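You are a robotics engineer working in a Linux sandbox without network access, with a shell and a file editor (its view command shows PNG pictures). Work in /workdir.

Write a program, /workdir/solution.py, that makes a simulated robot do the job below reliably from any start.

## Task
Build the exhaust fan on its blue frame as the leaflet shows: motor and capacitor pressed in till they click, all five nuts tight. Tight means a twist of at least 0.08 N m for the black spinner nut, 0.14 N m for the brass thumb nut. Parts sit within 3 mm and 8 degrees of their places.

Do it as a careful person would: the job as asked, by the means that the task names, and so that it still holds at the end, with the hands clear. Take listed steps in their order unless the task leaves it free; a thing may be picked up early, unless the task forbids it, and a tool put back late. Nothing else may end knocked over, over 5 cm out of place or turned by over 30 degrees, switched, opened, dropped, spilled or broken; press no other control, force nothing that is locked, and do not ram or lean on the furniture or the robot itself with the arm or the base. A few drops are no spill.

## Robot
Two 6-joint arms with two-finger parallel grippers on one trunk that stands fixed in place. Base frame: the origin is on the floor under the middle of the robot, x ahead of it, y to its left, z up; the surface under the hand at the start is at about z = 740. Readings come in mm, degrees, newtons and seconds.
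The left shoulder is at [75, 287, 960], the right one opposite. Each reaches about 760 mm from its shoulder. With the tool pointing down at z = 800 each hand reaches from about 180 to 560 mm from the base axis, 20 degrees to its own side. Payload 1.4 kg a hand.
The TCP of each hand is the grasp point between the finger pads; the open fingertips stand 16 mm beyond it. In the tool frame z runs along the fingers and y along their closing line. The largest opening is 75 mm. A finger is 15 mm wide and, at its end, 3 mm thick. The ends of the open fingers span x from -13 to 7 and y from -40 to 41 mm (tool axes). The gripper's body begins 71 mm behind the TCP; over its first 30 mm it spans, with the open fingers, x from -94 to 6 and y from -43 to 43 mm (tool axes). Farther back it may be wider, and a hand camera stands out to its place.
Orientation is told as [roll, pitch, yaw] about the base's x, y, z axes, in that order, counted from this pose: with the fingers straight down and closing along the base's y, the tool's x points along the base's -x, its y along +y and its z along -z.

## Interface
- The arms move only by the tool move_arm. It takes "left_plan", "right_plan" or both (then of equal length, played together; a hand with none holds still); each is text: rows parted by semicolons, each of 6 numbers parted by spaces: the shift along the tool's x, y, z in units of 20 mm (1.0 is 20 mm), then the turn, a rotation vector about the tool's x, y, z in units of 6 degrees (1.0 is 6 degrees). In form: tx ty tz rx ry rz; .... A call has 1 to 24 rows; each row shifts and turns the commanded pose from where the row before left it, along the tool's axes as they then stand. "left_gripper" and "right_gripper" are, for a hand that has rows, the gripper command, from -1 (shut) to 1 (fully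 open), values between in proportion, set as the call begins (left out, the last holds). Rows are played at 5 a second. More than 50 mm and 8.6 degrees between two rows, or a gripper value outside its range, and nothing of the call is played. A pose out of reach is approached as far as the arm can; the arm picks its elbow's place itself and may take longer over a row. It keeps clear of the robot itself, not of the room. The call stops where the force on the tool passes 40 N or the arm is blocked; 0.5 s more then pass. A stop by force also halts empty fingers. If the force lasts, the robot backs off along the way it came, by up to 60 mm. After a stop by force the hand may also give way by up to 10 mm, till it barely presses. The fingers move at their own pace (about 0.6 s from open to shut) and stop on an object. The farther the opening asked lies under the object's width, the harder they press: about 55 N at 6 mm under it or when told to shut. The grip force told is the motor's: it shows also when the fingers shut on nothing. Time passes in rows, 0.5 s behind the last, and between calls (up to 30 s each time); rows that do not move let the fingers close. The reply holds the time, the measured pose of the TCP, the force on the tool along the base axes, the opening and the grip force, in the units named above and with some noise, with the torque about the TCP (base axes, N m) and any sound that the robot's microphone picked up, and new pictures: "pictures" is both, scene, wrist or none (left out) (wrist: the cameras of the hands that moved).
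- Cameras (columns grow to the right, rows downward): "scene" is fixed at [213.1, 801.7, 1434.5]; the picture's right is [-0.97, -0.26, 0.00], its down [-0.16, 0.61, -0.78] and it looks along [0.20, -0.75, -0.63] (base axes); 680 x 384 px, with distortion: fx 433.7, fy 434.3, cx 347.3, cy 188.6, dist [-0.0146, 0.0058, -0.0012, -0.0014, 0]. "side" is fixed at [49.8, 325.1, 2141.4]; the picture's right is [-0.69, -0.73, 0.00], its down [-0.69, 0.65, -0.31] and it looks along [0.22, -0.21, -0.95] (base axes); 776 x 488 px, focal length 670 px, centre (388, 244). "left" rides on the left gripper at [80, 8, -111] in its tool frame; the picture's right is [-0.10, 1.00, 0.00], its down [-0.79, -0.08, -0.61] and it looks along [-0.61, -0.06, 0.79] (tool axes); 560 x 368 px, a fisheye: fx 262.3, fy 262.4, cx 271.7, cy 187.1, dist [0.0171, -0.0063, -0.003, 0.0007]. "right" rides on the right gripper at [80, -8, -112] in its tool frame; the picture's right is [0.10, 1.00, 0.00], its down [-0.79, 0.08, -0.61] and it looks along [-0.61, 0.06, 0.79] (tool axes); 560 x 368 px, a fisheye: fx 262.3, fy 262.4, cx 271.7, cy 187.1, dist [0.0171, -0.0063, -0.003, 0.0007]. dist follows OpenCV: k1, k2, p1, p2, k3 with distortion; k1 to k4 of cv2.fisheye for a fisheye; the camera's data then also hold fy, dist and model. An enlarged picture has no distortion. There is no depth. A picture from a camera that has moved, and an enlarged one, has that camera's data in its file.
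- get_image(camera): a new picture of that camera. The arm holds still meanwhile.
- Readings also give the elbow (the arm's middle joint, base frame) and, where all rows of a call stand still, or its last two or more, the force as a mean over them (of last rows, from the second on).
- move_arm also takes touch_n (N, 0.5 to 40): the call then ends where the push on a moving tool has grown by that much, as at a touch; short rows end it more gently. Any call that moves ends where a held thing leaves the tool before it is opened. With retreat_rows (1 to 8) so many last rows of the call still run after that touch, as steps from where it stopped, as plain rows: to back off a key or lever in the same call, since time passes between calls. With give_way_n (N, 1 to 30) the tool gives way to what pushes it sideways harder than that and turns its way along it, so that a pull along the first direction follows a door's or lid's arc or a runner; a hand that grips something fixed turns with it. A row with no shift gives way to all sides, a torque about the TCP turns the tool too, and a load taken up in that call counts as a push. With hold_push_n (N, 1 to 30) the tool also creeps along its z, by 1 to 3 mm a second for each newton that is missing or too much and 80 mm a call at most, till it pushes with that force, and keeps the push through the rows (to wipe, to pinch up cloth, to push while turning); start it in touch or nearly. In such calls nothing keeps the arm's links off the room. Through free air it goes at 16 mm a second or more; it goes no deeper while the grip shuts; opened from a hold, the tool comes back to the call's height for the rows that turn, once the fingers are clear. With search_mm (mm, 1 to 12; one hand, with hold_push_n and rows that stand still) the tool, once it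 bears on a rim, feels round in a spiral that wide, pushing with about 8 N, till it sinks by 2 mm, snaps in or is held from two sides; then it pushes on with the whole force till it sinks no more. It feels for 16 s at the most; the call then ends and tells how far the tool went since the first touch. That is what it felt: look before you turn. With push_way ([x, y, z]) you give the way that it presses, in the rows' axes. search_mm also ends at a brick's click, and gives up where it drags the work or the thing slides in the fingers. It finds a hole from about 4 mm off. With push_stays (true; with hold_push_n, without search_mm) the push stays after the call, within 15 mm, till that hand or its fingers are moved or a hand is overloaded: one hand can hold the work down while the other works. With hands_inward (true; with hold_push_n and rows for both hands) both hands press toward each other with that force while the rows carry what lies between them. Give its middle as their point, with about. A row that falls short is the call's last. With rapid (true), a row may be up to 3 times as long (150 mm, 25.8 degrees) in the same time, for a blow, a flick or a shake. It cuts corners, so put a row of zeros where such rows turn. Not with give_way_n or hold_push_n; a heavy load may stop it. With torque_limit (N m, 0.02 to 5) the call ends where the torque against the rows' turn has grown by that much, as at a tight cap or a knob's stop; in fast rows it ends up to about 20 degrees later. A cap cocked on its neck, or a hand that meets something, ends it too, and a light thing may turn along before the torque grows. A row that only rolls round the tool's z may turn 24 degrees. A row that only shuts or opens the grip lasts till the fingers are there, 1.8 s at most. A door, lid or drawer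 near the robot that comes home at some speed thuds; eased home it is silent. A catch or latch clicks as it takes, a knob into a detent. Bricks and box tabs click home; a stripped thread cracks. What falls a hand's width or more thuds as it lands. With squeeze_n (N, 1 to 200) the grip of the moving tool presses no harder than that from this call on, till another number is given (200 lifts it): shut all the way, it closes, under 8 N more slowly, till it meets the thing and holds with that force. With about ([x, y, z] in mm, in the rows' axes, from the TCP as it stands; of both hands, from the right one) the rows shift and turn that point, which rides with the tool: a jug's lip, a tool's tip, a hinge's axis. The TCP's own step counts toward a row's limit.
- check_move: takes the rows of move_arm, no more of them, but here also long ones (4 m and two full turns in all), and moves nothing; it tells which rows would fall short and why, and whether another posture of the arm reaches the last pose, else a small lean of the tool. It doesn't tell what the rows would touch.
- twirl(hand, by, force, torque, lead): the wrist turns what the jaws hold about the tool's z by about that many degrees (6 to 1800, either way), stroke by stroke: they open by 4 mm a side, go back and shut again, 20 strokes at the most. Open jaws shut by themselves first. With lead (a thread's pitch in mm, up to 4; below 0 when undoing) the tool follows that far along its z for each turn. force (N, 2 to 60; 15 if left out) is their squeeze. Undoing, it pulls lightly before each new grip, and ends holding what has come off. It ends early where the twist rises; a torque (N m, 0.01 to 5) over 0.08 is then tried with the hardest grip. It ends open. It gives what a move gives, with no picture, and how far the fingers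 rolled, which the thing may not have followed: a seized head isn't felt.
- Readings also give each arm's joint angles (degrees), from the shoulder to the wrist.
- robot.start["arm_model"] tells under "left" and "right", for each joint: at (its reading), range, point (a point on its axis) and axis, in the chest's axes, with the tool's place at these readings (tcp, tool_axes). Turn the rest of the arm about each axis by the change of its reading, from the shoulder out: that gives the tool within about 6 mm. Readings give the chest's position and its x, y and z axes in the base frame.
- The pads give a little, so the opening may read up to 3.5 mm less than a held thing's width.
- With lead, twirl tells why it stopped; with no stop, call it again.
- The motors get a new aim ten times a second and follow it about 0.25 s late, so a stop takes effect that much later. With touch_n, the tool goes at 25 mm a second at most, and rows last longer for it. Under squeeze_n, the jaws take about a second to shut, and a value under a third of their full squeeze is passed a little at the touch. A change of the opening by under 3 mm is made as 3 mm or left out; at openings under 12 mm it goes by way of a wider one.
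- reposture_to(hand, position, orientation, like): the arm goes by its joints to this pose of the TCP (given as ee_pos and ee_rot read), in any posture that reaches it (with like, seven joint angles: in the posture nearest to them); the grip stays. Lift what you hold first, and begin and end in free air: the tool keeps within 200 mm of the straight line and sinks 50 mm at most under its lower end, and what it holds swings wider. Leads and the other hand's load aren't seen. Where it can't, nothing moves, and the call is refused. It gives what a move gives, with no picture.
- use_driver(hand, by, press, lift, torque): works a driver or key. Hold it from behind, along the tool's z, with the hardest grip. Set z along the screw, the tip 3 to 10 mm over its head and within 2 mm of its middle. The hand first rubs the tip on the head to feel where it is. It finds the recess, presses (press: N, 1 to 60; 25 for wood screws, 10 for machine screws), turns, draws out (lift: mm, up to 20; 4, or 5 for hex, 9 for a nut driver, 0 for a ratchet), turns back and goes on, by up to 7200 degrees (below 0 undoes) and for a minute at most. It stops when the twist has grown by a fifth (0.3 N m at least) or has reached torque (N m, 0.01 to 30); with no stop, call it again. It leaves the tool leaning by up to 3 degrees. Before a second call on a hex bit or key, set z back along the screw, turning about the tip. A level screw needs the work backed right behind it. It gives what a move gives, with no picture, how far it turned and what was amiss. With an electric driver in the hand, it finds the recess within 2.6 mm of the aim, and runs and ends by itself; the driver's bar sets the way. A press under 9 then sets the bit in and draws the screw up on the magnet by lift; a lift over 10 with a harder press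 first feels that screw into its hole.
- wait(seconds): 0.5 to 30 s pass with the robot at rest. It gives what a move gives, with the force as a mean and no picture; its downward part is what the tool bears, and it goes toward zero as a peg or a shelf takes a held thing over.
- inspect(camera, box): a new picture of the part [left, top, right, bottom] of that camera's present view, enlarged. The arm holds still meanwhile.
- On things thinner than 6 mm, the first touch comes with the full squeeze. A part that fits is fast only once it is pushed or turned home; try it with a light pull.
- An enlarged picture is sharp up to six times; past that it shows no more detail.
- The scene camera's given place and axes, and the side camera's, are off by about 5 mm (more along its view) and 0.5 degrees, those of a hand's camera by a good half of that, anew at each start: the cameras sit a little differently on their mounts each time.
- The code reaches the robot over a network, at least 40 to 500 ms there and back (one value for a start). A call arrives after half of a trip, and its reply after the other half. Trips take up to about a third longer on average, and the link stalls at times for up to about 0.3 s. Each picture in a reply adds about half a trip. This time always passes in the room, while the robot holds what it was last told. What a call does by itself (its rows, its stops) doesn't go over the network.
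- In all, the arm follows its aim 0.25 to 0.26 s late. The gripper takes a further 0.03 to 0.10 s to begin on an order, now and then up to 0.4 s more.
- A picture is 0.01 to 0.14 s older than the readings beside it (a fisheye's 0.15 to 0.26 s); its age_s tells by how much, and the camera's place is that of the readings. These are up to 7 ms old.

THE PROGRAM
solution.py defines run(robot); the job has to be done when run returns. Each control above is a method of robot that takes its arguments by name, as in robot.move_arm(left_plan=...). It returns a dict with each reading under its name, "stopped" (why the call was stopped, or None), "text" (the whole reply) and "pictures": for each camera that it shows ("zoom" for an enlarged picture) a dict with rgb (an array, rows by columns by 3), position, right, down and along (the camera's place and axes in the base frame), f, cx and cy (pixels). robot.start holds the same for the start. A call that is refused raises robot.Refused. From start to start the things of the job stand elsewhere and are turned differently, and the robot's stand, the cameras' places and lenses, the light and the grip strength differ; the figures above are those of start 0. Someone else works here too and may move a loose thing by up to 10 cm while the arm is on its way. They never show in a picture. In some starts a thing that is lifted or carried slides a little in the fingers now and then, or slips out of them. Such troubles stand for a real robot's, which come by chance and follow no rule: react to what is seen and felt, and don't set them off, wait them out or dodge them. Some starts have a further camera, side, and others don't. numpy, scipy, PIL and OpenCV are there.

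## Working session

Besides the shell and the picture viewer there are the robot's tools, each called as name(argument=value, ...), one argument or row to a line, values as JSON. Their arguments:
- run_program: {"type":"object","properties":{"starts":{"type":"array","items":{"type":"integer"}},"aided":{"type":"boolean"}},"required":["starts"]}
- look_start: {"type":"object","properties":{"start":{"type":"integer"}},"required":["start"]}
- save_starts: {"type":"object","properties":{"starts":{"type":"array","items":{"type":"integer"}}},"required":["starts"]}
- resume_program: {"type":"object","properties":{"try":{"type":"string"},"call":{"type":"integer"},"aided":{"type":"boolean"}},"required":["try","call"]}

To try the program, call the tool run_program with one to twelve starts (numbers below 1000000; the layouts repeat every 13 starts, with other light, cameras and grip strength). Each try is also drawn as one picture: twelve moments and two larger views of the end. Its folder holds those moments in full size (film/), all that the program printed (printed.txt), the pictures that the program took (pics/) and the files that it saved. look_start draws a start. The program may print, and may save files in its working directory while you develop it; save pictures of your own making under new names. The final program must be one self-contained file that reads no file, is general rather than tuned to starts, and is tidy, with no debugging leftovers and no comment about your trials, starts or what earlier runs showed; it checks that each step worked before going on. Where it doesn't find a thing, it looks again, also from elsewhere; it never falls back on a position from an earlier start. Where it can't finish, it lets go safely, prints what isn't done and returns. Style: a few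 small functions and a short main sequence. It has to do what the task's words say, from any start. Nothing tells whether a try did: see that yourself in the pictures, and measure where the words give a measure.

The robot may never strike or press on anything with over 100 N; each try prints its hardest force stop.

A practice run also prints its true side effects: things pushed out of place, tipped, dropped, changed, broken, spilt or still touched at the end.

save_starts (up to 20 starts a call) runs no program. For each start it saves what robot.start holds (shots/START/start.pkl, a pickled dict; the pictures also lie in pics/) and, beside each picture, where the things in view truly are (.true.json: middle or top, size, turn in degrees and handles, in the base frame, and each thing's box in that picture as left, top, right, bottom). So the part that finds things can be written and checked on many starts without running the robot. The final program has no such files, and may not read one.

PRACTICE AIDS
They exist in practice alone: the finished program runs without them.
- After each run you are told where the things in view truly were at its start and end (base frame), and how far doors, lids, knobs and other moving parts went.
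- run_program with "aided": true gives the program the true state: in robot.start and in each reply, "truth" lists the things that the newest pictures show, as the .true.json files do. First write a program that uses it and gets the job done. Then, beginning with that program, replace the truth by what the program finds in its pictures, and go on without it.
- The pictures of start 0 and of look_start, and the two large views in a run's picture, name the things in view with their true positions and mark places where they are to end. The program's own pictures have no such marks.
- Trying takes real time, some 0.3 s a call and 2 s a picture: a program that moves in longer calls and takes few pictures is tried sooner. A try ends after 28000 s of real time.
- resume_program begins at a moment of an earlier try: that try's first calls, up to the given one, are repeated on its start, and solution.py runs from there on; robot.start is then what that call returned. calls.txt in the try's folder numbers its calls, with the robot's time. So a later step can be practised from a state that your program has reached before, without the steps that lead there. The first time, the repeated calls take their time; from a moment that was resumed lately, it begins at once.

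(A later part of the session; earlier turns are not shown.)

run_program(
  starts=[126958,599717,717134,201295,564217,884200,97636,89356,483166,275999,787992,90361],
)

```text
start 126958: the program ran to its end; ended at 2261 s after 1219 calls; force stops 0; side effects: none; picture: runs/049_start126958/film.png
truly, at the start (base frame, mm): blue exhaust fan frame middle [466.0, 63.0, 791.0], turned -93.0 degrees; yellow shaft collar middle [451.0, -110.0, 746.0], turned -125.0 degrees; small red rotor middle [282.0, 52.0, 755.0], turned -121.0 degrees; cream duct ring middle [375.0, 307.0, 756.0], turned -96.0 degrees; small black guard middle [557.0, 255.0, 759.0], turned 178.0 degrees; long spacer middle [368.0, -85.0, 786.0], turned 90.0 degrees; long spacer middle [368.0, -135.0, 786.0], turned 90.0 degrees; long spacer middle [368.0, -185.0, 786.0], turned 90.0 degrees; long spacer middle [368.0, -235.0, 786.0], turned 90.0 degrees; small grey motor middle [569.0, -94.0, 762.0], turned -175.0 degrees; small round capacitor middle [447.0, -293.0, 750.0], turned -71.0 degrees; black spinner nut middle [346.0, -288.0, 749.0], turned -7.0 degrees; brass thumb nut middle [238.0, -323.0, 747.0], turned 77.0 degrees; brass thumb nut middle [490.0, -210.0, 747.0], turned 107.0 degrees; brass thumb nut middle [286.0, -319.0, 747.0], turned -39.0 degrees; brass thumb nut middle [213.0, -138.0, 747.0], turned -171.0 degrees
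truly, at the end (base frame, mm): blue exhaust fan frame middle [325.0, 49.0, 791.0], turned -3.0 degrees; yellow shaft collar middle [325.0, 49.0, 791.0], turned 44.0 degrees; small red rotor middle [326.0, 47.0, 812.0], turned -126.0 degrees; cream duct ring middle [325.0, 49.0, 808.0], turned 177.0 degrees; small black guard middle [325.0, 49.0, 844.0], turned 177.0 degrees; long spacer middle [388.0, -20.0, 784.0], turned 108.0 degrees; long spacer middle [395.0, 112.0, 784.0], turned 64.0 degrees; long spacer middle [256.0, -14.0, 784.0], turned 77.0 degrees; long spacer middle [263.0, 118.0, 784.0], turned 103.0 degrees; small grey motor middle [325.0, 44.0, 792.0], turned -2.0 degrees; small round capacitor middle [378.0, 46.0, 766.0], turned -101.0 degrees; black spinner nut middle [325.0, 49.0, 836.0], turned -150.0 degrees; brass thumb nut middle [263.0, 118.0, 835.0], turned 63.0 degrees; brass thumb nut middle [394.0, 112.0, 835.0], turned -106.0 degrees; brass thumb nut middle [256.0, -14.0, 835.0], turned -15.0 degrees; brass thumb nut middle [388.0, -20.0, 835.0], turned -38.0 degrees
The fan is built.
['#566 the spinner nut is not where it was']

start 599717: the program ran to its end; ended at 2202 s after 1174 calls; force stops 0; side effects: none; picture: runs/049_start599717/film.png
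truly, at the start (base frame, mm): blue exhaust fan frame middle [456.0, 104.0, 791.0], turned -89.0 degrees; yellow shaft collar middle [309.0, 26.0, 746.0], turned 176.0 degrees; small red rotor middle [286.0, 117.0, 755.0], turned -6.0 degrees; cream duct ring middle [307.0, 321.0, 756.0], turned -90.0 degrees; small black guard middle [508.0, 404.0, 759.0], turned -166.0 degrees; long spacer middle [351.0, -54.0, 786.0], turned 92.0 degrees; long spacer middle [352.0, -104.0, 786.0], turned 92.0 degrees; long spacer middle [354.0, -154.0, 786.0], turned 92.0 degrees; long spacer middle [356.0, -204.0, 786.0], turned 92.0 degrees; small grey motor middle [540.0, 236.0, 762.0], turned -67.0 degrees; small round capacitor middle [556.0, -179.0, 750.0], turned -55.0 degrees; black spinner nut middle [472.0, -207.0, 749.0], turned -49.0 degrees; brass thumb nut middle [434.0, -47.0, 747.0], turned -143.0 degrees; brass thumb nut middle [584.0, 146.0, 747.0], turned 83.0 degrees; brass thumb nut middle [482.0, -99.0, 747.0], turned -166.0 degrees; brass thumb nut middle [631.0, -108.0, 747.0], turned -42.0 degrees
truly, at the end (base frame, mm): blue exhaust fan frame middle [343.0, 89.0, 791.0], turned -104.0 degrees; yellow shaft collar middle [343.0, 90.0, 791.0], turned 163.0 degrees; small red rotor middle [344.0, 91.0, 812.0], turned -20.0 degrees; cream duct ring middle [343.0, 90.0, 808.0], turned -105.0 degrees; small black guard middle [342.0, 90.0, 844.0], turned -104.0 degrees; long spacer middle [391.0, 10.0, 784.0], turned 99.0 degrees; long spacer middle [423.0, 137.0, 784.0], turned 58.0 degrees; long spacer middle [262.0, 42.0, 784.0], turned 78.0 degrees; long spacer middle [294.0, 170.0, 784.0], turned 99.0 degrees; small grey motor middle [338.0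, 91.0, 792.0], turned -104.0 degrees; small round capacitor middle [330.0, 38.0, 766.0], turned -72.0 degrees; black spinner nut middle [343.0, 89.0, 836.0], turned -62.0 degrees; brass thumb nut middle [391.0, 9.0, 835.0], turned -15.0 degrees; brass thumb nut middle [263.0, 41.0, 835.0], turned 174.0 degrees; brass thumb nut middle [423.0, 137.0, 835.0], turned -14.0 degrees; brass thumb nut middle [295.0, 169.0, 835.0], turned -153.0 degrees
The fan is built.
['#133 the collar is not where it was']

start 717134: the program ran to its end; ended at 1892 s after 1104 calls; force stops 0; side effects: none; picture: runs/049_start717134/film.png
truly, at the start (base frame, mm): blue exhaust fan frame middle [584.0, 14.0, 791.0], turned -168.0 degrees; yellow shaft collar middle [409.0, -356.0, 746.0], turned 64.0 degrees; small red rotor middle [394.0, 12.0, 755.0], turned 35.0 degrees; cream duct ring middle [386.0, 310.0, 756.0], turned -50.0 degrees; small black guard middle [682.0, 248.0, 759.0], turned -101.0 degrees; long spacer middle [468.0, -135.0, 786.0], turned 90.0 degrees; long spacer middle [468.0, -185.0, 786.0], turned 90.0 degrees; long spacer middle [468.0, -235.0, 786.0], turned 90.0 degrees; long spacer middle [468.0, -285.0, 786.0], turned 90.0 degrees; small grey motor middle [673.0, -393.0, 762.0], turned -91.0 degrees; small round capacitor middle [541.0, -269.0, 750.0], turned 81.0 degrees; black spinner nut middle [375.0, -202.0, 757.0], turned 94.0 degrees; brass thumb nut middle [473.0, 140.0, 747.0], turned -92.0 degrees; brass thumb nut middle [659.0, -131.0, 747.0], turned -158.0 degrees; brass thumb nut middle [549.0, -349.0, 747.0], turned -168.0 degrees; brass thumb nut middle [370.0, -148.0, 755.0], turned 130.0 degrees
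truly, at the end (base frame, mm): blue exhaust fan frame middle [366.0, 11.0, 791.0], turned -180.0 degrees; yellow shaft collar middle [366.0, 11.0, 791.0], turned -87.0 degrees; small red rotor middle [365.0, 13.0, 812.0], turned 54.0 degrees; cream duct ring middle [366.0, 12.0, 808.0], turned 0.0 degrees; small black guard middle [366.0, 12.0, 844.0], turned -180.0 degrees; long spacer middle [433.0, -54.0, 784.0], turned -141.0 degrees; long spacer middle [432.0, 78.0, 784.0], turned 140.0 degrees; long spacer middle [301.0, -55.0, 784.0], turned 101.0 degrees; long spacer middle [300.0, 77.0, 784.0], turned 64.0 degrees; small grey motor middle [366.0, 16.0, 792.0], turned -179.0 degrees; small round capacitor middle [313.0, 11.0, 766.0], turned -78.0 degrees; black spinner nut middle [366.0, 11.0, 836.0], turned 144.0 degrees; brass thumb nut middle [431.0, 78.0, 835.0], turned 69.0 degrees; brass thumb nut middle [301.0, -55.0, 835.0], turned 88.0 degrees; brass thumb nut middle [299.0, 77.0, 835.0], turned -120.0 degrees; brass thumb nut middle [433.0, -54.0, 835.0], turned -118.0 degrees
The fan is built.
[]

start 201295: the program ran to its end; ended at 2356 s after 1231 calls; force stops 0; side effects: none; picture: runs/049_start201295/film.png
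truly, at the start (base frame, mm): blue exhaust fan frame middle [468.0, 115.0, 791.0], turned -90.0 degrees; yellow shaft collar middle [469.0, -168.0, 746.0], turned 163.0 degrees; small red rotor middle [296.0, 157.0, 755.0], turned -65.0 degrees; cream duct ring middle [310.0, 339.0, 756.0], turned -99.0 degrees; small black guard middle [526.0, 355.0, 759.0], turned -175.0 degrees; long spacer middle [373.0, -66.0, 786.0], turned 91.0 degrees; long spacer middle [374.0, -116.0, 786.0], turned 91.0 degrees; long spacer middle [375.0, -166.0, 786.0], turned 91.0 degrees; long spacer middle [375.0, -216.0, 786.0], turned 91.0 degrees; small grey motor middle [481.0, -28.0, 762.0], turned 104.0 degrees; small round capacitor middle [595.0, 200.0, 750.0], turned -161.0 degrees; black spinner nut middle [605.0, -59.0, 749.0], turned -4.0 degrees; brass thumb nut middle [302.0, 39.0, 747.0], turned -55.0 degrees; brass thumb nut middle [533.0, -140.0, 747.0], turned -49.0 degrees; brass thumb nut middle [263.0, -58.0, 755.0], turned -179.0 degrees; brass thumb nut middle [460.0, -124.0, 747.0], turned 1.0 degrees
truly, at the end (base frame, mm): blue exhaust fan frame middle [326.0, 63.0, 791.0], turned 0.0 degrees; yellow shaft collar middle [326.0, 64.0, 791.0], turned 14.0 degrees; small red rotor middle [326.0, 65.0, 812.0], turned 51.0 degrees; cream duct ring middle [326.0, 64.0, 808.0], turned -90.0 degrees; small black guard middle [326.0, 63.0, 844.0], turned -180.0 degrees; long spacer middle [392.0, -2.0, 784.0], turned 142.0 degrees; long spacer middle [392.0, 129.0, 784.0], turned 78.0 degrees; long spacer middle [260.0, -3.0, 784.0], turned 80.0 degrees; long spacer middle [260.0, 129.0, 784.0], turned 99.0 degrees; small grey motor middle [326.0, 58.0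, 792.0], turned 0.0 degrees; small round capacitor middle [379.0, 63.0, 766.0], turned -55.0 degrees; black spinner nut middle [326.0, 63.0, 836.0], turned 146.0 degrees; brass thumb nut middle [260.0, 129.0, 835.0], turned 11.0 degrees; brass thumb nut middle [260.0, -3.0, 835.0], turned -63.0 degrees; brass thumb nut middle [392.0, -3.0, 835.0], turned -13.0 degrees; brass thumb nut middle [392.0, 129.0, 835.0], turned -121.0 degrees
The fan is built.
['#800 the guard is not where it was', '#939 the thumb nut is not where it was']

start 564217: the program ran to its end; ended at 2673 s after 1449 calls; force stops 0; side effects: none; picture: runs/049_start564217/film.png
truly, at the start (base frame, mm): blue exhaust fan frame middle [521.0, -34.0, 791.0], turned -91.0 degrees; yellow shaft collar middle [265.0, -224.0, 746.0], turned -147.0 degrees; small red rotor middle [334.0, -19.0, 755.0], turned -22.0 degrees; cream duct ring middle [392.0, 157.0, 756.0], turned -94.0 degrees; small black guard middle [598.0, 176.0, 759.0], turned -1.0 degrees; long spacer middle [418.0, -185.0, 786.0], turned 90.0 degrees; long spacer middle [418.0, -235.0, 786.0], turned 90.0 degrees; long spacer middle [418.0, -285.0, 786.0], turned 90.0 degrees; long spacer middle [418.0, -335.0, 786.0], turned 90.0 degrees; small grey motor middle [520.0, -200.0, 762.0], turned -42.0 degrees; small round capacitor middle [694.0, -295.0, 750.0], turned -148.0 degrees; black spinner nut middle [638.0, -165.0, 749.0], turned 99.0 degrees; brass thumb nut middle [499.0, -354.0, 747.0], turned -90.0 degrees; brass thumb nut middle [565.0, -284.0, 747.0], turned 91.0 degrees; brass thumb nut middle [285.0, -176.0, 751.0], turned -87.0 degrees; brass thumb nut middle [456.0, -283.0, 750.0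], turned 138.0 degrees
truly, at the end (base frame, mm): blue exhaust fan frame middle [354.0, -25.0, 791.0], turned -91.0 degrees; yellow shaft collar middle [354.0, -25.0, 791.0], turned -77.0 degrees; small red rotor middle [356.0, -26.0, 812.0], turned -92.0 degrees; cream duct ring middle [354.0, -24.0, 808.0], turned -91.0 degrees; small black guard middle [354.0, -25.0, 844.0], turned -91.0 degrees; long spacer middle [421.0, 40.0, 784.0], turned 131.0 degrees; long spacer middle [419.0, -92.0, 784.0], turned 159.0 degrees; long spacer middle [290.0, 43.0, 784.0], turned 69.0 degrees; long spacer middle [287.0, -90.0, 784.0], turned 86.0 degrees; small grey motor middle [349.0, -25.0, 792.0], turned -91.0 degrees; small round capacitor middle [353.0, -78.0, 766.0], turned -74.0 degrees; black spinner nut middle [354.0, -25.0, 836.0], turned 20.0 degrees; brass thumb nut middle [287.0, -90.0, 835.0], turned -56.0 degrees; brass thumb nut middle [290.0, 42.0, 835.0], turned -68.0 degrees; brass thumb nut middle [419.0, -93.0, 835.0], turned -119.0 degrees; brass thumb nut middle [421.0, 39.0, 835.0], turned -30.0 degrees
The fan is built.
['#302 the right arm was stopped on its way: stopped in r', '#1177 the thumb nut has slipped out of the fingers']

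start 884200: the program ran to its end; ended at 2494 s after 1319 calls; force stops 0; side effects: none; picture: runs/049_start884200/film.png
truly, at the start (base frame, mm): blue exhaust fan frame middle [573.0, 98.0, 791.0], turned -88.0 degrees; yellow shaft collar middle [495.0, -161.0, 746.0], turned -15.0 degrees; small red rotor middle [340.0, 130.0, 755.0], turned 174.0 degrees; cream duct ring middle [377.0, 337.0, 756.0], turned -176.0 degrees; small black guard middle [582.0, 344.0, 759.0], turned -105.0 degrees; long spacer middle [397.0, 18.0, 786.0], turned 95.0 degrees; long spacer middle [402.0, -32.0, 786.0], turned 95.0 degrees; long spacer middle [406.0, -82.0, 786.0], turned 95.0 degrees; long spacer middle [410.0, -131.0, 786.0], turned 95.0 degrees; small grey motor middle [606.0, -101.0, 762.0], turned -137.0 degrees; small round capacitor middle [485.0, -17.0, 750.0], turned 82.0 degrees; black spinner nut middle [503.0, -74.0, 749.0], turned -29.0 degrees; brass thumb nut middle [530.0, -295.0, 747.0], turned -151.0 degrees; brass thumb nut middle [324.0, 30.0, 755.0], turned 69.0 degrees; brass thumb nut middle [504.0, -232.0, 747.0], turned -126.0 degrees; brass thumb nut middle [310.0, -42.0, 755.0], turned -44.0 degrees
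truly, at the end (base frame, mm): blue exhaust fan frame middle [350.0, 145.0, 791.0], turned -1.0 degrees; yellow shaft collar middle [350.0, 145.0, 791.0], turned -47.0 degrees; small red rotor middle [352.0, 145.0, 812.0], turned -50.0 degrees; cream duct ring middle [350.0, 146.0, 808.0], turned 179.0 degrees; small black guard middle [350.0, 146.0, 844.0], turned -91.0 degrees; long spacer middle [416.0, 79.0, 784.0], turned 72.0 degrees; long spacer middle [417.0, 210.0, 784.0], turned -63.0 degrees; long spacer middle [283.0, 80.0, 784.0], turned 84.0 degrees; long spacer middle [285.0, 212.0, 784.0], turned -77.0 degrees; small grey motor middle [350.0, 140.0, 792.0], turned -1.0 degrees; small round capacitor middle [403.0, 144.0, 766.0], turned 28.0 degrees; black spinner nut middle [350.0, 145.0, 836.0], turned -120.0 degrees; brass thumb nut middle [285.0, 212.0, 835.0], turned -7.0 degrees; brass thumb nut middle [416.0, 78.0, 835.0], turned -130.0 degrees; brass thumb nut middle [284.0, 80.0, 835.0], turned 102.0 degrees; brass thumb nut middle [417.0, 210.0, 835.0], turned -147.0 degrees
The fan is built.
['#362 the motor does not go in', '#711 the spinner nut has slipped out of the fingers']

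start 97636: the program ran to its end; ended at 2441 s after 1198 calls; force stops 0; side effects: none; picture: runs/049_start97636/film.png
truly, at the start (base frame, mm): blue exhaust fan frame middle [560.0, 68.0, 791.0], turned -77.0 degrees; yellow shaft collar middle [297.0, -76.0, 754.0], turned -176.0 degrees; small red rotor middle [354.0, 50.0, 755.0], turned -151.0 degrees; cream duct ring middle [346.0, 373.0, 756.0], turned 124.0 degrees; small black guard middle [590.0, 363.0, 759.0], turned -134.0 degrees; long spacer middle [405.0, -74.0, 786.0], turned 88.0 degrees; long spacer middle [403.0, -124.0, 786.0], turned 88.0 degrees; long spacer middle [401.0, -174.0, 786.0], turned 88.0 degrees; long spacer middle [400.0, -224.0, 786.0], turned 88.0 degrees; small grey motor middle [642.0, -226.0, 762.0], turned -103.0 degrees; small round capacitor middle [468.0, -266.0, 750.0], turned 100.0 degrees; black spinner nut middle [574.0, -317.0, 749.0], turned 63.0 degrees; brass thumb nut middle [522.0, -254.0, 747.0], turned 19.0 degrees; brass thumb nut middle [631.0, -118.0, 747.0], turned -53.0 degrees; brass thumb nut middle [503.0, -194.0, 747.0], turned -9.0 degrees; brass thumb nut middle [310.0, -287.0, 747.0], turned 56.0 degrees
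truly, at the end (base frame, mm): blue exhaust fan frame middle [350.0, 50.0, 791.0], turned -91.0 degrees; yellow shaft collar middle [350.0, 49.0, 791.0], turned -125.0 degrees; small red rotor middle [348.0, 49.0, 812.0], turned 148.0 degrees; cream duct ring middle [350.0, 50.0, 808.0], turned 179.0 degrees; small black guard middle [349.0, 50.0, 844.0], turned 179.0 degrees; long spacer middle [415.0, -17.0, 784.0], turned 85.0 degrees; long spacer middle [417.0, 115.0, 784.0], turned 65.0 degrees; long spacer middle [283.0, -15.0, 784.0], turned 107.0 degrees; long spacer middle [285.0, 117.0, 784.0], turned 46.0 degrees; small grey motor middle [345.0, 50.0, 792.0], turned -91.0 degrees; small round capacitor middle [349.0, -3.0, 766.0], turned -72.0 degrees; black spinner nut middle [350.0, 50.0, 836.0], turned 122.0 degrees; brass thumb nut middle [285.0, 117.0, 835.0], turned -123.0 degrees; brass thumb nut middle [417.0, 115.0, 835.0], turned 134.0 degrees; brass thumb nut middle [415.0, -17.0, 835.0], turned -178.0 degrees; brass thumb nut middle [283.0, -15.0, 835.0], turned -30.0 degrees
The fan is built.
['#172 the fingers missed the frame']

start 89356: the program ran to its end; ended at 2221 s after 1223 calls; force stops 0; side effects: none; picture: runs/049_start89356/film.png
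truly, at the start (base frame, mm): blue exhaust fan frame middle [546.0, 68.0, 791.0], turned -175.0 degrees; yellow shaft collar middle [278.0, -67.0, 746.0], turned -161.0 degrees; small red rotor middle [286.0, 26.0, 755.0], turned -78.0 degrees; cream duct ring middle [299.0, 235.0, 756.0], turned -102.0 degrees; small black guard middle [537.0, 312.0, 759.0], turned 152.0 degrees; long spacer middle [368.0, -135.0, 786.0], turned 90.0 degrees; long spacer middle [368.0, -185.0, 786.0], turned 90.0 degrees; long spacer middle [368.0, -235.0, 786.0], turned 90.0 degrees; long spacer middle [368.0, -285.0, 786.0], turned 90.0 degrees; small grey motor middle [575.0, -89.0, 762.0], turned -95.0 degrees; small round capacitor middle [608.0, -304.0, 750.0], turned -32.0 degrees; black spinner nut middle [463.0, -206.0, 749.0], turned 110.0 degrees; brass thumb nut middle [392.0, -13.0, 747.0], turned -123.0 degrees; brass thumb nut middle [551.0, -276.0, 747.0], turned 97.0 degrees; brass thumb nut middle [445.0, -72.0, 747.0], turned 54.0 degrees; brass thumb nut middle [232.0, -217.0, 747.0], turned -11.0 degrees
truly, at the end (base frame, mm): blue exhaust fan frame middle [326.0, -4.0, 791.0], turned 91.0 degrees; yellow shaft collar middle [326.0, -5.0, 791.0], turned -159.0 degrees; small red rotor middle [325.0, -6.0, 812.0], turned 168.0 degrees; cream duct ring middle [326.0, -4.0, 808.0], turned -89.0 degrees; small black guard middle [326.0, -5.0, 844.0], turned 91.0 degrees; long spacer middle [391.0, 63.0, 784.0], turned 101.0 degrees; long spacer middle [394.0, -69.0, 784.0], turned 83.0 degrees; long spacer middle [259.0, 61.0, 784.0], turned 90.0 degrees; long spacer middle [261.0, -72.0, 784.0], turned 123.0 degrees; small grey motor middle [331.0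, -4.0, 792.0], turned 92.0 degrees; small round capacitor middle [325.0, 49.0, 766.0], turned 150.0 degrees; black spinner nut middle [326.0, -4.0, 836.0], turned -79.0 degrees; brass thumb nut middle [393.0, -69.0, 835.0], turned -171.0 degrees; brass thumb nut middle [261.0, -72.0, 835.0], turned 11.0 degrees; brass thumb nut middle [391.0, 63.0, 835.0], turned 130.0 degrees; brass thumb nut middle [259.0, 60.0, 835.0], turned 10.0 degrees
The fan is built.
['#486 the rotor has slipped out of the fingers', '#681 the spacer has swung in the fingers']

start 483166: the program ran to its end; ended at 2489 s after 1135 calls; force stops 0; side effects: none; picture: runs/049_start483166/film.png
truly, at the start (base frame, mm): blue exhaust fan frame middle [462.0, 103.0, 791.0], turned -96.0 degrees; yellow shaft collar middle [289.0, 14.0, 746.0], turned 103.0 degrees; small red rotor middle [282.0, 164.0, 755.0], turned 60.0 degrees; cream duct ring middle [312.0, 366.0, 756.0], turned -90.0 degrees; small black guard middle [528.0, 327.0, 759.0], turned -45.0 degrees; long spacer middle [368.0, -35.0, 786.0], turned 90.0 degrees; long spacer middle [368.0, -85.0, 786.0], turned 90.0 degrees; long spacer middle [368.0, -135.0, 786.0], turned 90.0 degrees; long spacer middle [368.0, -185.0, 786.0], turned 90.0 degrees; small grey motor middle [476.0, -65.0, 762.0], turned -86.0 degrees; small round capacitor middle [599.0, 41.0, 750.0], turned -64.0 degrees; black spinner nut middle [324.0, -60.0, 757.0], turned 137.0 degrees; brass thumb nut middle [478.0, -193.0, 747.0], turned 94.0 degrees; brass thumb nut middle [384.0, -265.0, 747.0], turned 55.0 degrees; brass thumb nut middle [243.0, 16.0, 747.0], turned 50.0 degrees; brass thumb nut middle [649.0, -188.0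, 747.0], turned -97.0 degrees
truly, at the end (base frame, mm): blue exhaust fan frame middle [325.0, 131.0, 791.0], turned 1.0 degrees; yellow shaft collar middle [325.0, 131.0, 791.0], turned 94.0 degrees; small red rotor middle [324.0, 132.0, 812.0], turned 110.0 degrees; cream duct ring middle [325.0, 132.0, 808.0], turned -89.0 degrees; small black guard middle [326.0, 131.0, 844.0], turned 91.0 degrees; long spacer middle [393.0, 67.0, 784.0], turned 153.0 degrees; long spacer middle [390.0, 198.0, 784.0], turned 91.0 degrees; long spacer middle [261.0, 64.0, 784.0], turned 162.0 degrees; long spacer middle [258.0, 195.0, 784.0], turned 108.0 degrees; small grey motor middle [326.0, 126.0, 792.0], turned 2.0 degrees; small round capacitor middle [378.0, 132.0, 766.0], turned -7.0 degrees; black spinner nut middle [325.0, 131.0, 836.0], turned -43.0 degrees; brass thumb nut middle [390.0, 198.0, 835.0], turned 26.0 degrees; brass thumb nut middle [261.0, 63.0, 835.0], turned -74.0 degrees; brass thumb nut middle [393.0, 66.0, 835.0], turned 166.0 degrees; brass thumb nut middle [258.0, 195.0, 835.0], turned -40.0 degrees
The fan is built.
['#731 the guard is not where it was']

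start 275999: the program ran to its end; ended at 1888 s after 1030 calls; force stops 0; side effects: none; picture: runs/049_start275999/film.png
truly, at the start (base frame, mm): blue exhaust fan frame middle [503.0, 143.0, 791.0], turned -81.0 degrees; yellow shaft collar middle [462.0, -62.0, 746.0], turned -167.0 degrees; small red rotor middle [313.0, 130.0, 755.0], turned 102.0 degrees; cream duct ring middle [326.0, 343.0, 756.0], turned 81.0 degrees; small black guard middle [550.0, 386.0, 759.0], turned -120.0 degrees; long spacer middle [368.0, -35.0, 786.0], turned 90.0 degrees; long spacer middle [368.0, -85.0, 786.0], turned 90.0 degrees; long spacer middle [368.0, -135.0, 786.0], turned 90.0 degrees; long spacer middle [368.0, -185.0, 786.0], turned 90.0 degrees; small grey motor middle [577.0, -34.0, 762.0], turned -151.0 degrees; small round capacitor middle [532.0, -75.0, 750.0], turned -21.0 degrees; black spinner nut middle [410.0, -246.0, 749.0], turned -137.0 degrees; brass thumb nut middle [295.0, -138.0, 755.0], turned 8.0 degrees; brass thumb nut middle [499.0, -12.0, 747.0], turned -108.0 degrees; brass thumb nut middle [457.0, -122.0, 747.0], turned -177.0 degrees; brass thumb nut middle [235.0, -170.0, 747.0], turned -178.0 degrees
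truly, at the end (base frame, mm): blue exhaust fan frame middle [308.0, 98.0, 791.0], turned 1.0 degrees; yellow shaft collar middle [308.0, 98.0, 791.0], turned -172.0 degrees; small red rotor middle [309.0, 97.0, 812.0], turned -112.0 degrees; cream duct ring middle [308.0, 98.0, 808.0], turned 1.0 degrees; small black guard middle [308.0, 98.0, 844.0], turned 91.0 degrees; long spacer middle [376.0, 34.0, 784.0], turned 120.0 degrees; long spacer middle [374.0, 165.0, 784.0], turned 67.0 degrees; long spacer middle [244.0, 31.0, 784.0], turned 170.0 degrees; long spacer middle [241.0, 163.0, 784.0], turned 77.0 degrees; small grey motor middle [308.0, 93.0, 792.0], turned 2.0 degrees; small round capacitor middle [361.0, 99.0, 766.0], turned -40.0 degrees; black spinner nut middle [308.0, 98.0, 836.0], turned -11.0 degrees; brass thumb nut middle [373.0, 165.0, 835.0], turned -158.0 degrees; brass thumb nut middle [375.0, 33.0, 835.0], turned 97.0 degrees; brass thumb nut middle [243.0, 31.0, 835.0], turned -28.0 degrees; brass thumb nut middle [241.0, 163.0, 835.0], turned 37.0 degrees
The fan is built.
[]

start 787992: the program ran to its end; ended at 1942 s after 1084 calls; force stops 0; side effects: none; picture: runs/049_start787992/film.png
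truly, at the start (base frame, mm): blue exhaust fan frame middle [447.0, 184.0, 791.0], turned 4.0 degrees; yellow shaft collar middle [267.0, 264.0, 746.0], turned -94.0 degrees; small red rotor middle [237.0, 156.0, 755.0], turned 112.0 degrees; cream duct ring middle [322.0, 415.0, 756.0], turned -17.0 degrees; small black guard middle [520.0, 365.0, 759.0], turned -95.0 degrees; long spacer middle [382.0, 23.0, 786.0], turned 88.0 degrees; long spacer middle [381.0, -27.0, 786.0], turned 88.0 degrees; long spacer middle [379.0, -77.0, 786.0], turned 88.0 degrees; long spacer middle [378.0, -127.0, 786.0], turned 88.0 degrees; small grey motor middle [463.0, -58.0, 762.0], turned 151.0 degrees; small round capacitor middle [578.0, -94.0, 750.0], turned -124.0 degrees; black spinner nut middle [393.0, -225.0, 749.0], turned 44.0 degrees; brass thumb nut middle [318.0, 285.0, 747.0], turned -98.0 degrees; brass thumb nut middle [504.0, -179.0, 747.0], turned 57.0 degrees; brass thumb nut middle [262.0, -224.0, 747.0], turned -155.0 degrees; brass thumb nut middle [342.0, 31.0, 755.0], turned -104.0 degrees
truly, at the end (base frame, mm): blue exhaust fan frame middle [341.0, 165.0, 791.0], turned -6.0 degrees; yellow shaft collar middle [340.0, 165.0, 791.0], turned 164.0 degrees; small red rotor middle [341.0, 167.0, 812.0], turned 6.0 degrees; cream duct ring middle [340.0, 165.0, 808.0], turned -96.0 degrees; small black guard middle [341.0, 165.0, 844.0], turned 84.0 degrees; long spacer middle [399.0, 92.0, 784.0], turned 165.0 degrees; long spacer middle [413.0, 224.0, 784.0], turned -52.0 degrees; long spacer middle [268.0, 106.0, 784.0], turned 99.0 degrees; long spacer middle [282.0, 237.0, 784.0], turned 61.0 degrees; small grey motor middle [340.0, 160.0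, 792.0], turned -5.0 degrees; small round capacitor middle [393.0, 159.0, 766.0], turned 124.0 degrees; black spinner nut middle [341.0, 165.0, 836.0], turned -19.0 degrees; brass thumb nut middle [413.0, 224.0, 835.0], turned 72.0 degrees; brass thumb nut middle [268.0, 106.0, 835.0], turned 76.0 degrees; brass thumb nut middle [282.0, 237.0, 835.0], turned -166.0 degrees; brass thumb nut middle [399.0, 92.0, 835.0], turned -5.0 degrees
The fan is built.
[]

start 90361: the program ran to its end; ended at 2516 s after 1263 calls; force stops 0; side effects: none; picture: runs/049_start90361/film.png
truly, at the start (base frame, mm): blue exhaust fan frame middle [471.0, 65.0, 791.0], turned -88.0 degrees; yellow shaft collar middle [250.0, -31.0, 746.0], turned -175.0 degrees; small red rotor middle [268.0, 86.0, 755.0], turned 141.0 degrees; cream duct ring middle [294.0, 302.0, 756.0], turned 99.0 degrees; small black guard middle [511.0, 274.0, 759.0], turned 89.0 degrees; long spacer middle [368.0, -85.0, 786.0], turned 90.0 degrees; long spacer middle [368.0, -135.0, 786.0], turned 90.0 degrees; long spacer middle [368.0, -185.0, 786.0], turned 90.0 degrees; long spacer middle [368.0, -235.0, 786.0], turned 90.0 degrees; small grey motor middle [659.0, -281.0, 762.0], turned -38.0 degrees; small round capacitor middle [316.0, -324.0, 750.0], turned 64.0 degrees; black spinner nut middle [449.0, -133.0, 749.0], turned 55.0 degrees; brass thumb nut middle [258.0, -297.0, 747.0], turned 163.0 degrees; brass thumb nut middle [585.0, 98.0, 747.0], turned -32.0 degrees; brass thumb nut middle [540.0, -200.0, 747.0], turned -141.0 degrees; brass thumb nut middle [597.0, -27.0, 747.0], turned -50.0 degrees
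truly, at the end (base frame, mm): blue exhaust fan frame middle [338.0, 59.0, 791.0], turned -106.0 degrees; yellow shaft collar middle [339.0, 59.0, 791.0], turned 156.0 degrees; small red rotor middle [340.0, 59.0, 812.0], turned -43.0 degrees; cream duct ring middle [338.0, 59.0, 808.0], turned 74.0 degrees; small black guard middle [338.0, 59.0, 844.0], turned 74.0 degrees; long spacer middle [384.0, -23.0, 784.0], turned 84.0 degrees; long spacer middle [420.0, 105.0, 784.0], turned 63.0 degrees; long spacer middle [257.0, 14.0, 784.0], turned -171.0 degrees; long spacer middle [293.0, 141.0, 784.0], turned 83.0 degrees; small grey motor middle [334.0, 60.0, 792.0], turned -106.0 degrees; small round capacitor middle [324.0, 8.0, 766.0], turned -58.0 degrees; black spinner nut middle [338.0, 59.0, 836.0], turned 38.0 degrees; brass thumb nut middle [293.0, 140.0, 835.0], turned 172.0 degrees; brass thumb nut middle [420.0, 105.0, 835.0], turned -143.0 degrees; brass thumb nut middle [257.0, 13.0, 835.0], turned -98.0 degrees; brass thumb nut middle [384.0, -22.0, 835.0], turned 0.0 degrees
The fan is built.
['#289 the right arm was stopped on its way: stopped in r', '#577 the rotor is not where it was']
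```

```bash
cd /workdir; ls runs/049_start90361 | grep -v -E '^(o|v)[0-9]|^ck_'
```

```text
calls.txt
dev.txt
film
film.png
log.pkl
pics
printed.txt
solution.py
```

```bash
cd /workdir && for r in runs/049_*; do python3 - $r <<'E'
import sys,re,pickle
r=sys.argv[1]; L=open(r+'/dev.txt').read().split('\n'); out=[]; last=None; free=[]
for l in L:
    m=re.search(r'sweep .* v(\d+) .* Tz (\S+)',l)
    if m:
        last=float(m[2])
        if m[1]=='16': free.append(last)
    if re.search(r'DONE (spinner|thumb)',l): out.append(last)
heard=set()
for n,k,rr,p in pickle.load(open(r+'/log.pkl','rb')):
    if rr.get('heard'): heard.add(str(rr['heard'])[:60])
free.sort(); print(r[9:],out,'free',free[len(free)//2],'miss',sum('LOWER MISS' in l for l in L),heard)
E
done
```

```text
start126958 [0.64, 0.36, 0.41, 0.37, 0.4] free 0.07 miss 1 {'snap'}
start201295 [0.37, 0.33, 0.47, 0.39, 0.37] free 0.07 miss 1 {'snap'}
start275999 [0.44, 0.33, 0.35, 0.36, 0.33] free 0.07 miss 0 {'snap'}
start483166 [0.59, 0.37, 0.38, 0.39, 0.37] free 0.08 miss 2 {'snap'}
start564217 [0.44, 0.42, 0.47, 0.44, 0.39] free 0.07 miss 4 {'snap'}
start599717 [0.54, 0.39, 0.4, 0.36, 0.51] free 0.07 miss 1 {'snap'}
start717134 [0.37, 0.37, 0.33, 0.35, 0.44] free 0.07 miss 1 {'snap'}
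start787992 [0.71, 0.41, 0.42, 0.42, 0.43] free 0.07 miss 2 {'snap'}
start884200 [0.63, 0.39, 0.33, 0.48, 0.33] free 0.07 miss 12 {'snap'}
start89356 [0.42, 0.38, 0.34, 0.38, 0.36] free 0.07 miss 0 {'snap'}
start90361 [0.48, 0.45, 0.36, 0.48, 0.37] free 0.08 miss 0 {'snap'}
start97636 [0.56, 0.4, 0.39, 0.36, 0.42] free 0.08 miss 6 {'snap'}
```

```bash
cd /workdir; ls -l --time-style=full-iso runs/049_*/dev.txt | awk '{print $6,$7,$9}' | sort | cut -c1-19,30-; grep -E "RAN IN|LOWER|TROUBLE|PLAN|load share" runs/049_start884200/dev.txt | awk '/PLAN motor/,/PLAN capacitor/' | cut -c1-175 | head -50
```

```text
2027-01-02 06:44:49 runs/049_start717134/dev.txt
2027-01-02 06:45:15 runs/049_start275999/dev.txt
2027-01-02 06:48:50 runs/049_start787992/dev.txt
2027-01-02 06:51:12 runs/049_start89356/dev.txt
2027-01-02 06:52:01 runs/049_start483166/dev.txt
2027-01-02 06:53:36 runs/049_start599717/dev.txt
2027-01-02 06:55:05 runs/049_start201295/dev.txt
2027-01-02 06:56:28 runs/049_start126958/dev.txt
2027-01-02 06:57:11 runs/049_start97636/dev.txt
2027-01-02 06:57:58 runs/049_start90361/dev.txt
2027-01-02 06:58:59 runs/049_start884200/dev.txt
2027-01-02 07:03:08 runs/049_start564217/dev.txt
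 471.4 #237 PLAN motor right via [634.9 -136.7 765.1|t90.4 b132 y-138.4] -> [582.0 -198.0 740.0|t0.0 b0 y-120.0] w 7.9 lean 42 -> 50 j [ 28.  61.  65.  26. -35.  71.] [-6. 68.
 511.7 #257   load share 0.60 held [-38.5    0.29  41.38] [ -9.12 -49.1   18.44] width 7.2
 526.3 #268 PLAN motor right final [583.1 -198.4 738.0|t0.3 b104 y-120.1] -> [335.9 132.2 745.0|t0.0 b0 y9.4] w 7.9 lean 20 -> 20 j [ 13.  60.  55.  45. -11.  30.] [ 56.  57. 
 565.6 #289   load share 0.70 held [19.38 -0.13 57.54] [17.45 14.58 99.08] width 7.5
 572.8 #294   load share 0.70 held [19.44 -0.2  57.52] [17.54 14.57 99.03] width 7.5
 578.4 #295   RAN IN motor entry 15.5 rel [ 0.3  1.2 12.5] [ 0.2 -0.2  0.3] F [0.  0.8 0.7] strain [0.9 4.1 2.2] w 7.5
 578.4 #295   LOWER MISS rel [ 0.3  1.2 12.5] [ 0.2 -0.2  0.3] F [0.  0.8 0.7] strain [0.9 4.1 2.2] w 7.5 
 583.1 #300   load share 0.72 held [19.43 -0.21 57.57] [17.57 14.56 99.07] width 7.5
 588.8 #301   RAN IN motor entry 15.5 rel [-0.6  0.8 13.5] [ 0.2 -0.1  0.1] F [ 0.6  0.4 -1.1] strain [0.9 4.5 1.9] w 7.5
 588.8 #301   LOWER MISS rel [-0.6  0.8 13.5] [ 0.2 -0.1  0.1] F [ 0.6  0.4 -1.1] strain [0.9 4.5 1.9] w 7.5 
 593.5 #306   load share 0.72 held [19.45 -0.22 57.58] [17.61 14.55 99.08] width 7.5
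 599.2 #307   RAN IN motor entry 15.5 rel [-0.5 -1.2 13.2] [ 0.2 -0.2  0. ] F [ 1.2  1.7 -0.8] strain [1.2 4.7 2.6] w 7.5
 599.2 #307   LOWER MISS rel [-0.5 -1.2 13.2] [ 0.2 -0.2  0. ] F [ 1.2  1.7 -0.8] strain [1.2 4.7 2.6] w 7.5 
 603.9 #312   load share 0.72 held [19.41 -0.22 57.61] [17.57 14.52 99.11] width 7.5
 609.4 #313   RAN IN motor entry 15.5 rel [-0.2  1.8 14.2] [ 0.2 -0.   0.1] F [ 1.5  2.2 -0.8] strain [1.  5.2 2.2] w 7.5
 609.4 #313   LOWER MISS rel [-0.2  1.8 14.2] [ 0.2 -0.   0.1] F [ 1.5  2.2 -0.8] strain [1.  5.2 2.2] w 7.5 
 614.1 #318   load share 0.71 held [19.45 -0.23 57.58] [17.62 14.56 99.08] width 7.5
 619.6 #319   RAN IN motor entry 15.5 rel [ 0.2 -1.6 13.7] [ 0.4 -0.4  1.1] F [-7.3 -8.3 -2.6] strain [0.9 5.4 2.8] w 7.5
 619.6 #319   LOWER MISS rel [ 0.2 -1.6 13.7] [ 0.4 -0.4  1.1] F [-7.3 -8.3 -2.6] strain [0.9 5.4 2.8] w 7.5 
 624.3 #324   load share 0.71 held [19.48 -0.23 57.55] [17.63 14.57 99.04] width 7.5
 630.0 #325   RAN IN motor entry 15.5 rel [-0.3  1.2 14.3] [ 0.5  0.  -0.6] F [0.7 1.5 0.9] strain [2.  6.1 1.8] w 7.5
 630.0 #325   LOWER MISS rel [-0.3  1.2 14.3] [ 0.5  0.  -0.6] F [0.7 1.5 0.9] strain [2.  6.1 1.8] w 7.5 
 634.7 #330   load share 0.72 held [19.51 -0.23 57.58] [17.67 14.6  99.09] width 7.5
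 640.4 #331   RAN IN motor entry 15.5 rel [ 1.7 -0.7 14.7] [ 0.2 -0.3  0.2] F [ 0.3  0.8 -0.1] strain [1.3 5.8 1.5] w 7.5
 640.4 #331   LOWER MISS rel [ 1.7 -0.7 14.7] [ 0.2 -0.3  0.2] F [ 0.3  0.8 -0.1] strain [1.3 5.8 1.5] w 7.5 
 645.1 #336   load share 0.71 held [19.49 -0.23 57.57] [17.66 14.59 99.11] width 7.5
 650.7 #337   RAN IN motor entry 15.5 rel [-0.1  0.3 15.1] [ 0.2 -0.4  1.5] F [ 0.5  0.4 -1.2] strain [1.5 6.4 1.3] w 7.5
 650.7 #337   LOWER MISS rel [-0.1  0.3 15.1] [ 0.2 -0.4  1.5] F [ 0.5  0.4 -1.2] strain [1.5 6.4 1.3] w 7.5 
 655.4 #342   load share 0.71 held [19.48 -0.22 57.56] [17.62 14.59 99.02] width 7.5
 661.0 #343   RAN IN motor entry 15.5 rel [ 0.8 -0.7 14.6] [ 0.5 -0.3 -1.3] F [0.5 0.2 0.1] strain [1.7 6.4 1.3] w 7.5
 661.0 #343   LOWER MISS rel [ 0.8 -0.7 14.6] [ 0.5 -0.3 -1.3] F [0.5 0.2 0.1] strain [1.7 6.4 1.3] w 7.5 
 665.7 #348   load share 0.70 held [19.5  -0.23 57.57] [17.68 14.62 99.04] width 7.5
 671.1 #349   RAN IN motor entry 15.5 rel [ 0.4 -2.5 15. ] [-0.  -0.2  0.1] F [-0.9 -0.4  1.8] strain [0.8 6.4 0.8] w 7.5
 671.1 #349   LOWER MISS rel [ 0.4 -2.5 15. ] [-0.  -0.2  0.1] F [-0.9 -0.4  1.8] strain [0.8 6.4 0.8] w 7.5 
 675.9 #354   load share 0.71 held [19.49 -0.23 57.55] [17.66 14.59 99.05] width 7.5
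 681.4 #355   RAN IN motor entry 15.5 rel [ 0.3  1.9 13.6] [ 0.1 -0.1 -0. ] F [1.9 1.  1.3] strain [1.  7.2 0.9] w 7.5
 681.4 #355   LOWER MISS rel [ 0.3  1.9 13.6] [ 0.1 -0.1 -0. ] F [1.9 1.  1.3] strain [1.  7.2 0.9] w 7.5 
 686.1 #360   load share 0.70 held [19.51 -0.24 57.54] [17.64 14.59 99.03] width 7.5
 691.7 #361   RAN IN motor entry 15.5 rel [ 0.4  0.  13.5] [ 0.2 -0.2 -0.1] F [-0.1  0.3  1.2] strain [1.5 6.4 0.5] w 7.5
 691.7 #361   LOWER MISS rel [ 0.4  0.  13.5] [ 0.2 -0.2 -0.1] F [-0.1  0.3  1.2] strain [1.5 6.4 0.5] w 7.5 
 693.3 #362 TROUBLE the motor does not go in ['whole', 'run', 'persevere', 'persevere', 'install', 'put_in', 'insert']
 704.3 #368   load share 0.72 held [19.44 -0.22 57.62] [17.61 14.54 98.98] width 7.5
 801.0 #419 PLAN motor right final [577.1 -201.7 740.3|t0.7 b27 y-90.0] -> [336.1 133.8 745.4|t0.1 b-118 y9.4] w 7.9 lean 19 -> 20 j [12. 58. 59. 41. -4. 10.] [ 57.  56.  61. 
 835.0 #440   load share 0.68 held [19.85 -0.22 56.54] [16.16 15.91 89.25] width 7.2
 842.2 #445   load share 0.69 held [19.89 -0.26 56.49] [16.17 15.93 89.19] width 7.2
 847.6 #446   RAN IN motor entry 15.5 rel [ 0.6  0.3 10.8] [0.1 0.1 0.1] F [-0.9 -0.3  0.4] strain [1.7 8.1 0.5] w 7.2
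 848.7 #447   LOWER in rel [0.2 0.  1.7] [0.1 0.1 0.1] F [-0.6  0.1 -0.2] strain [1.5 8.6 0.4] w 7.2 
 859.5 #457 PLAN capacitor right via [494.9 -21.3 750.2|t90.1 b172 y34.4] -> [556.0 -147.3 750.3|t90.1 b120 y-18.0] w 20.3 lean 15 -> 15 j [ 36.  58.  67.  40. -10.  41.] [ 21
```

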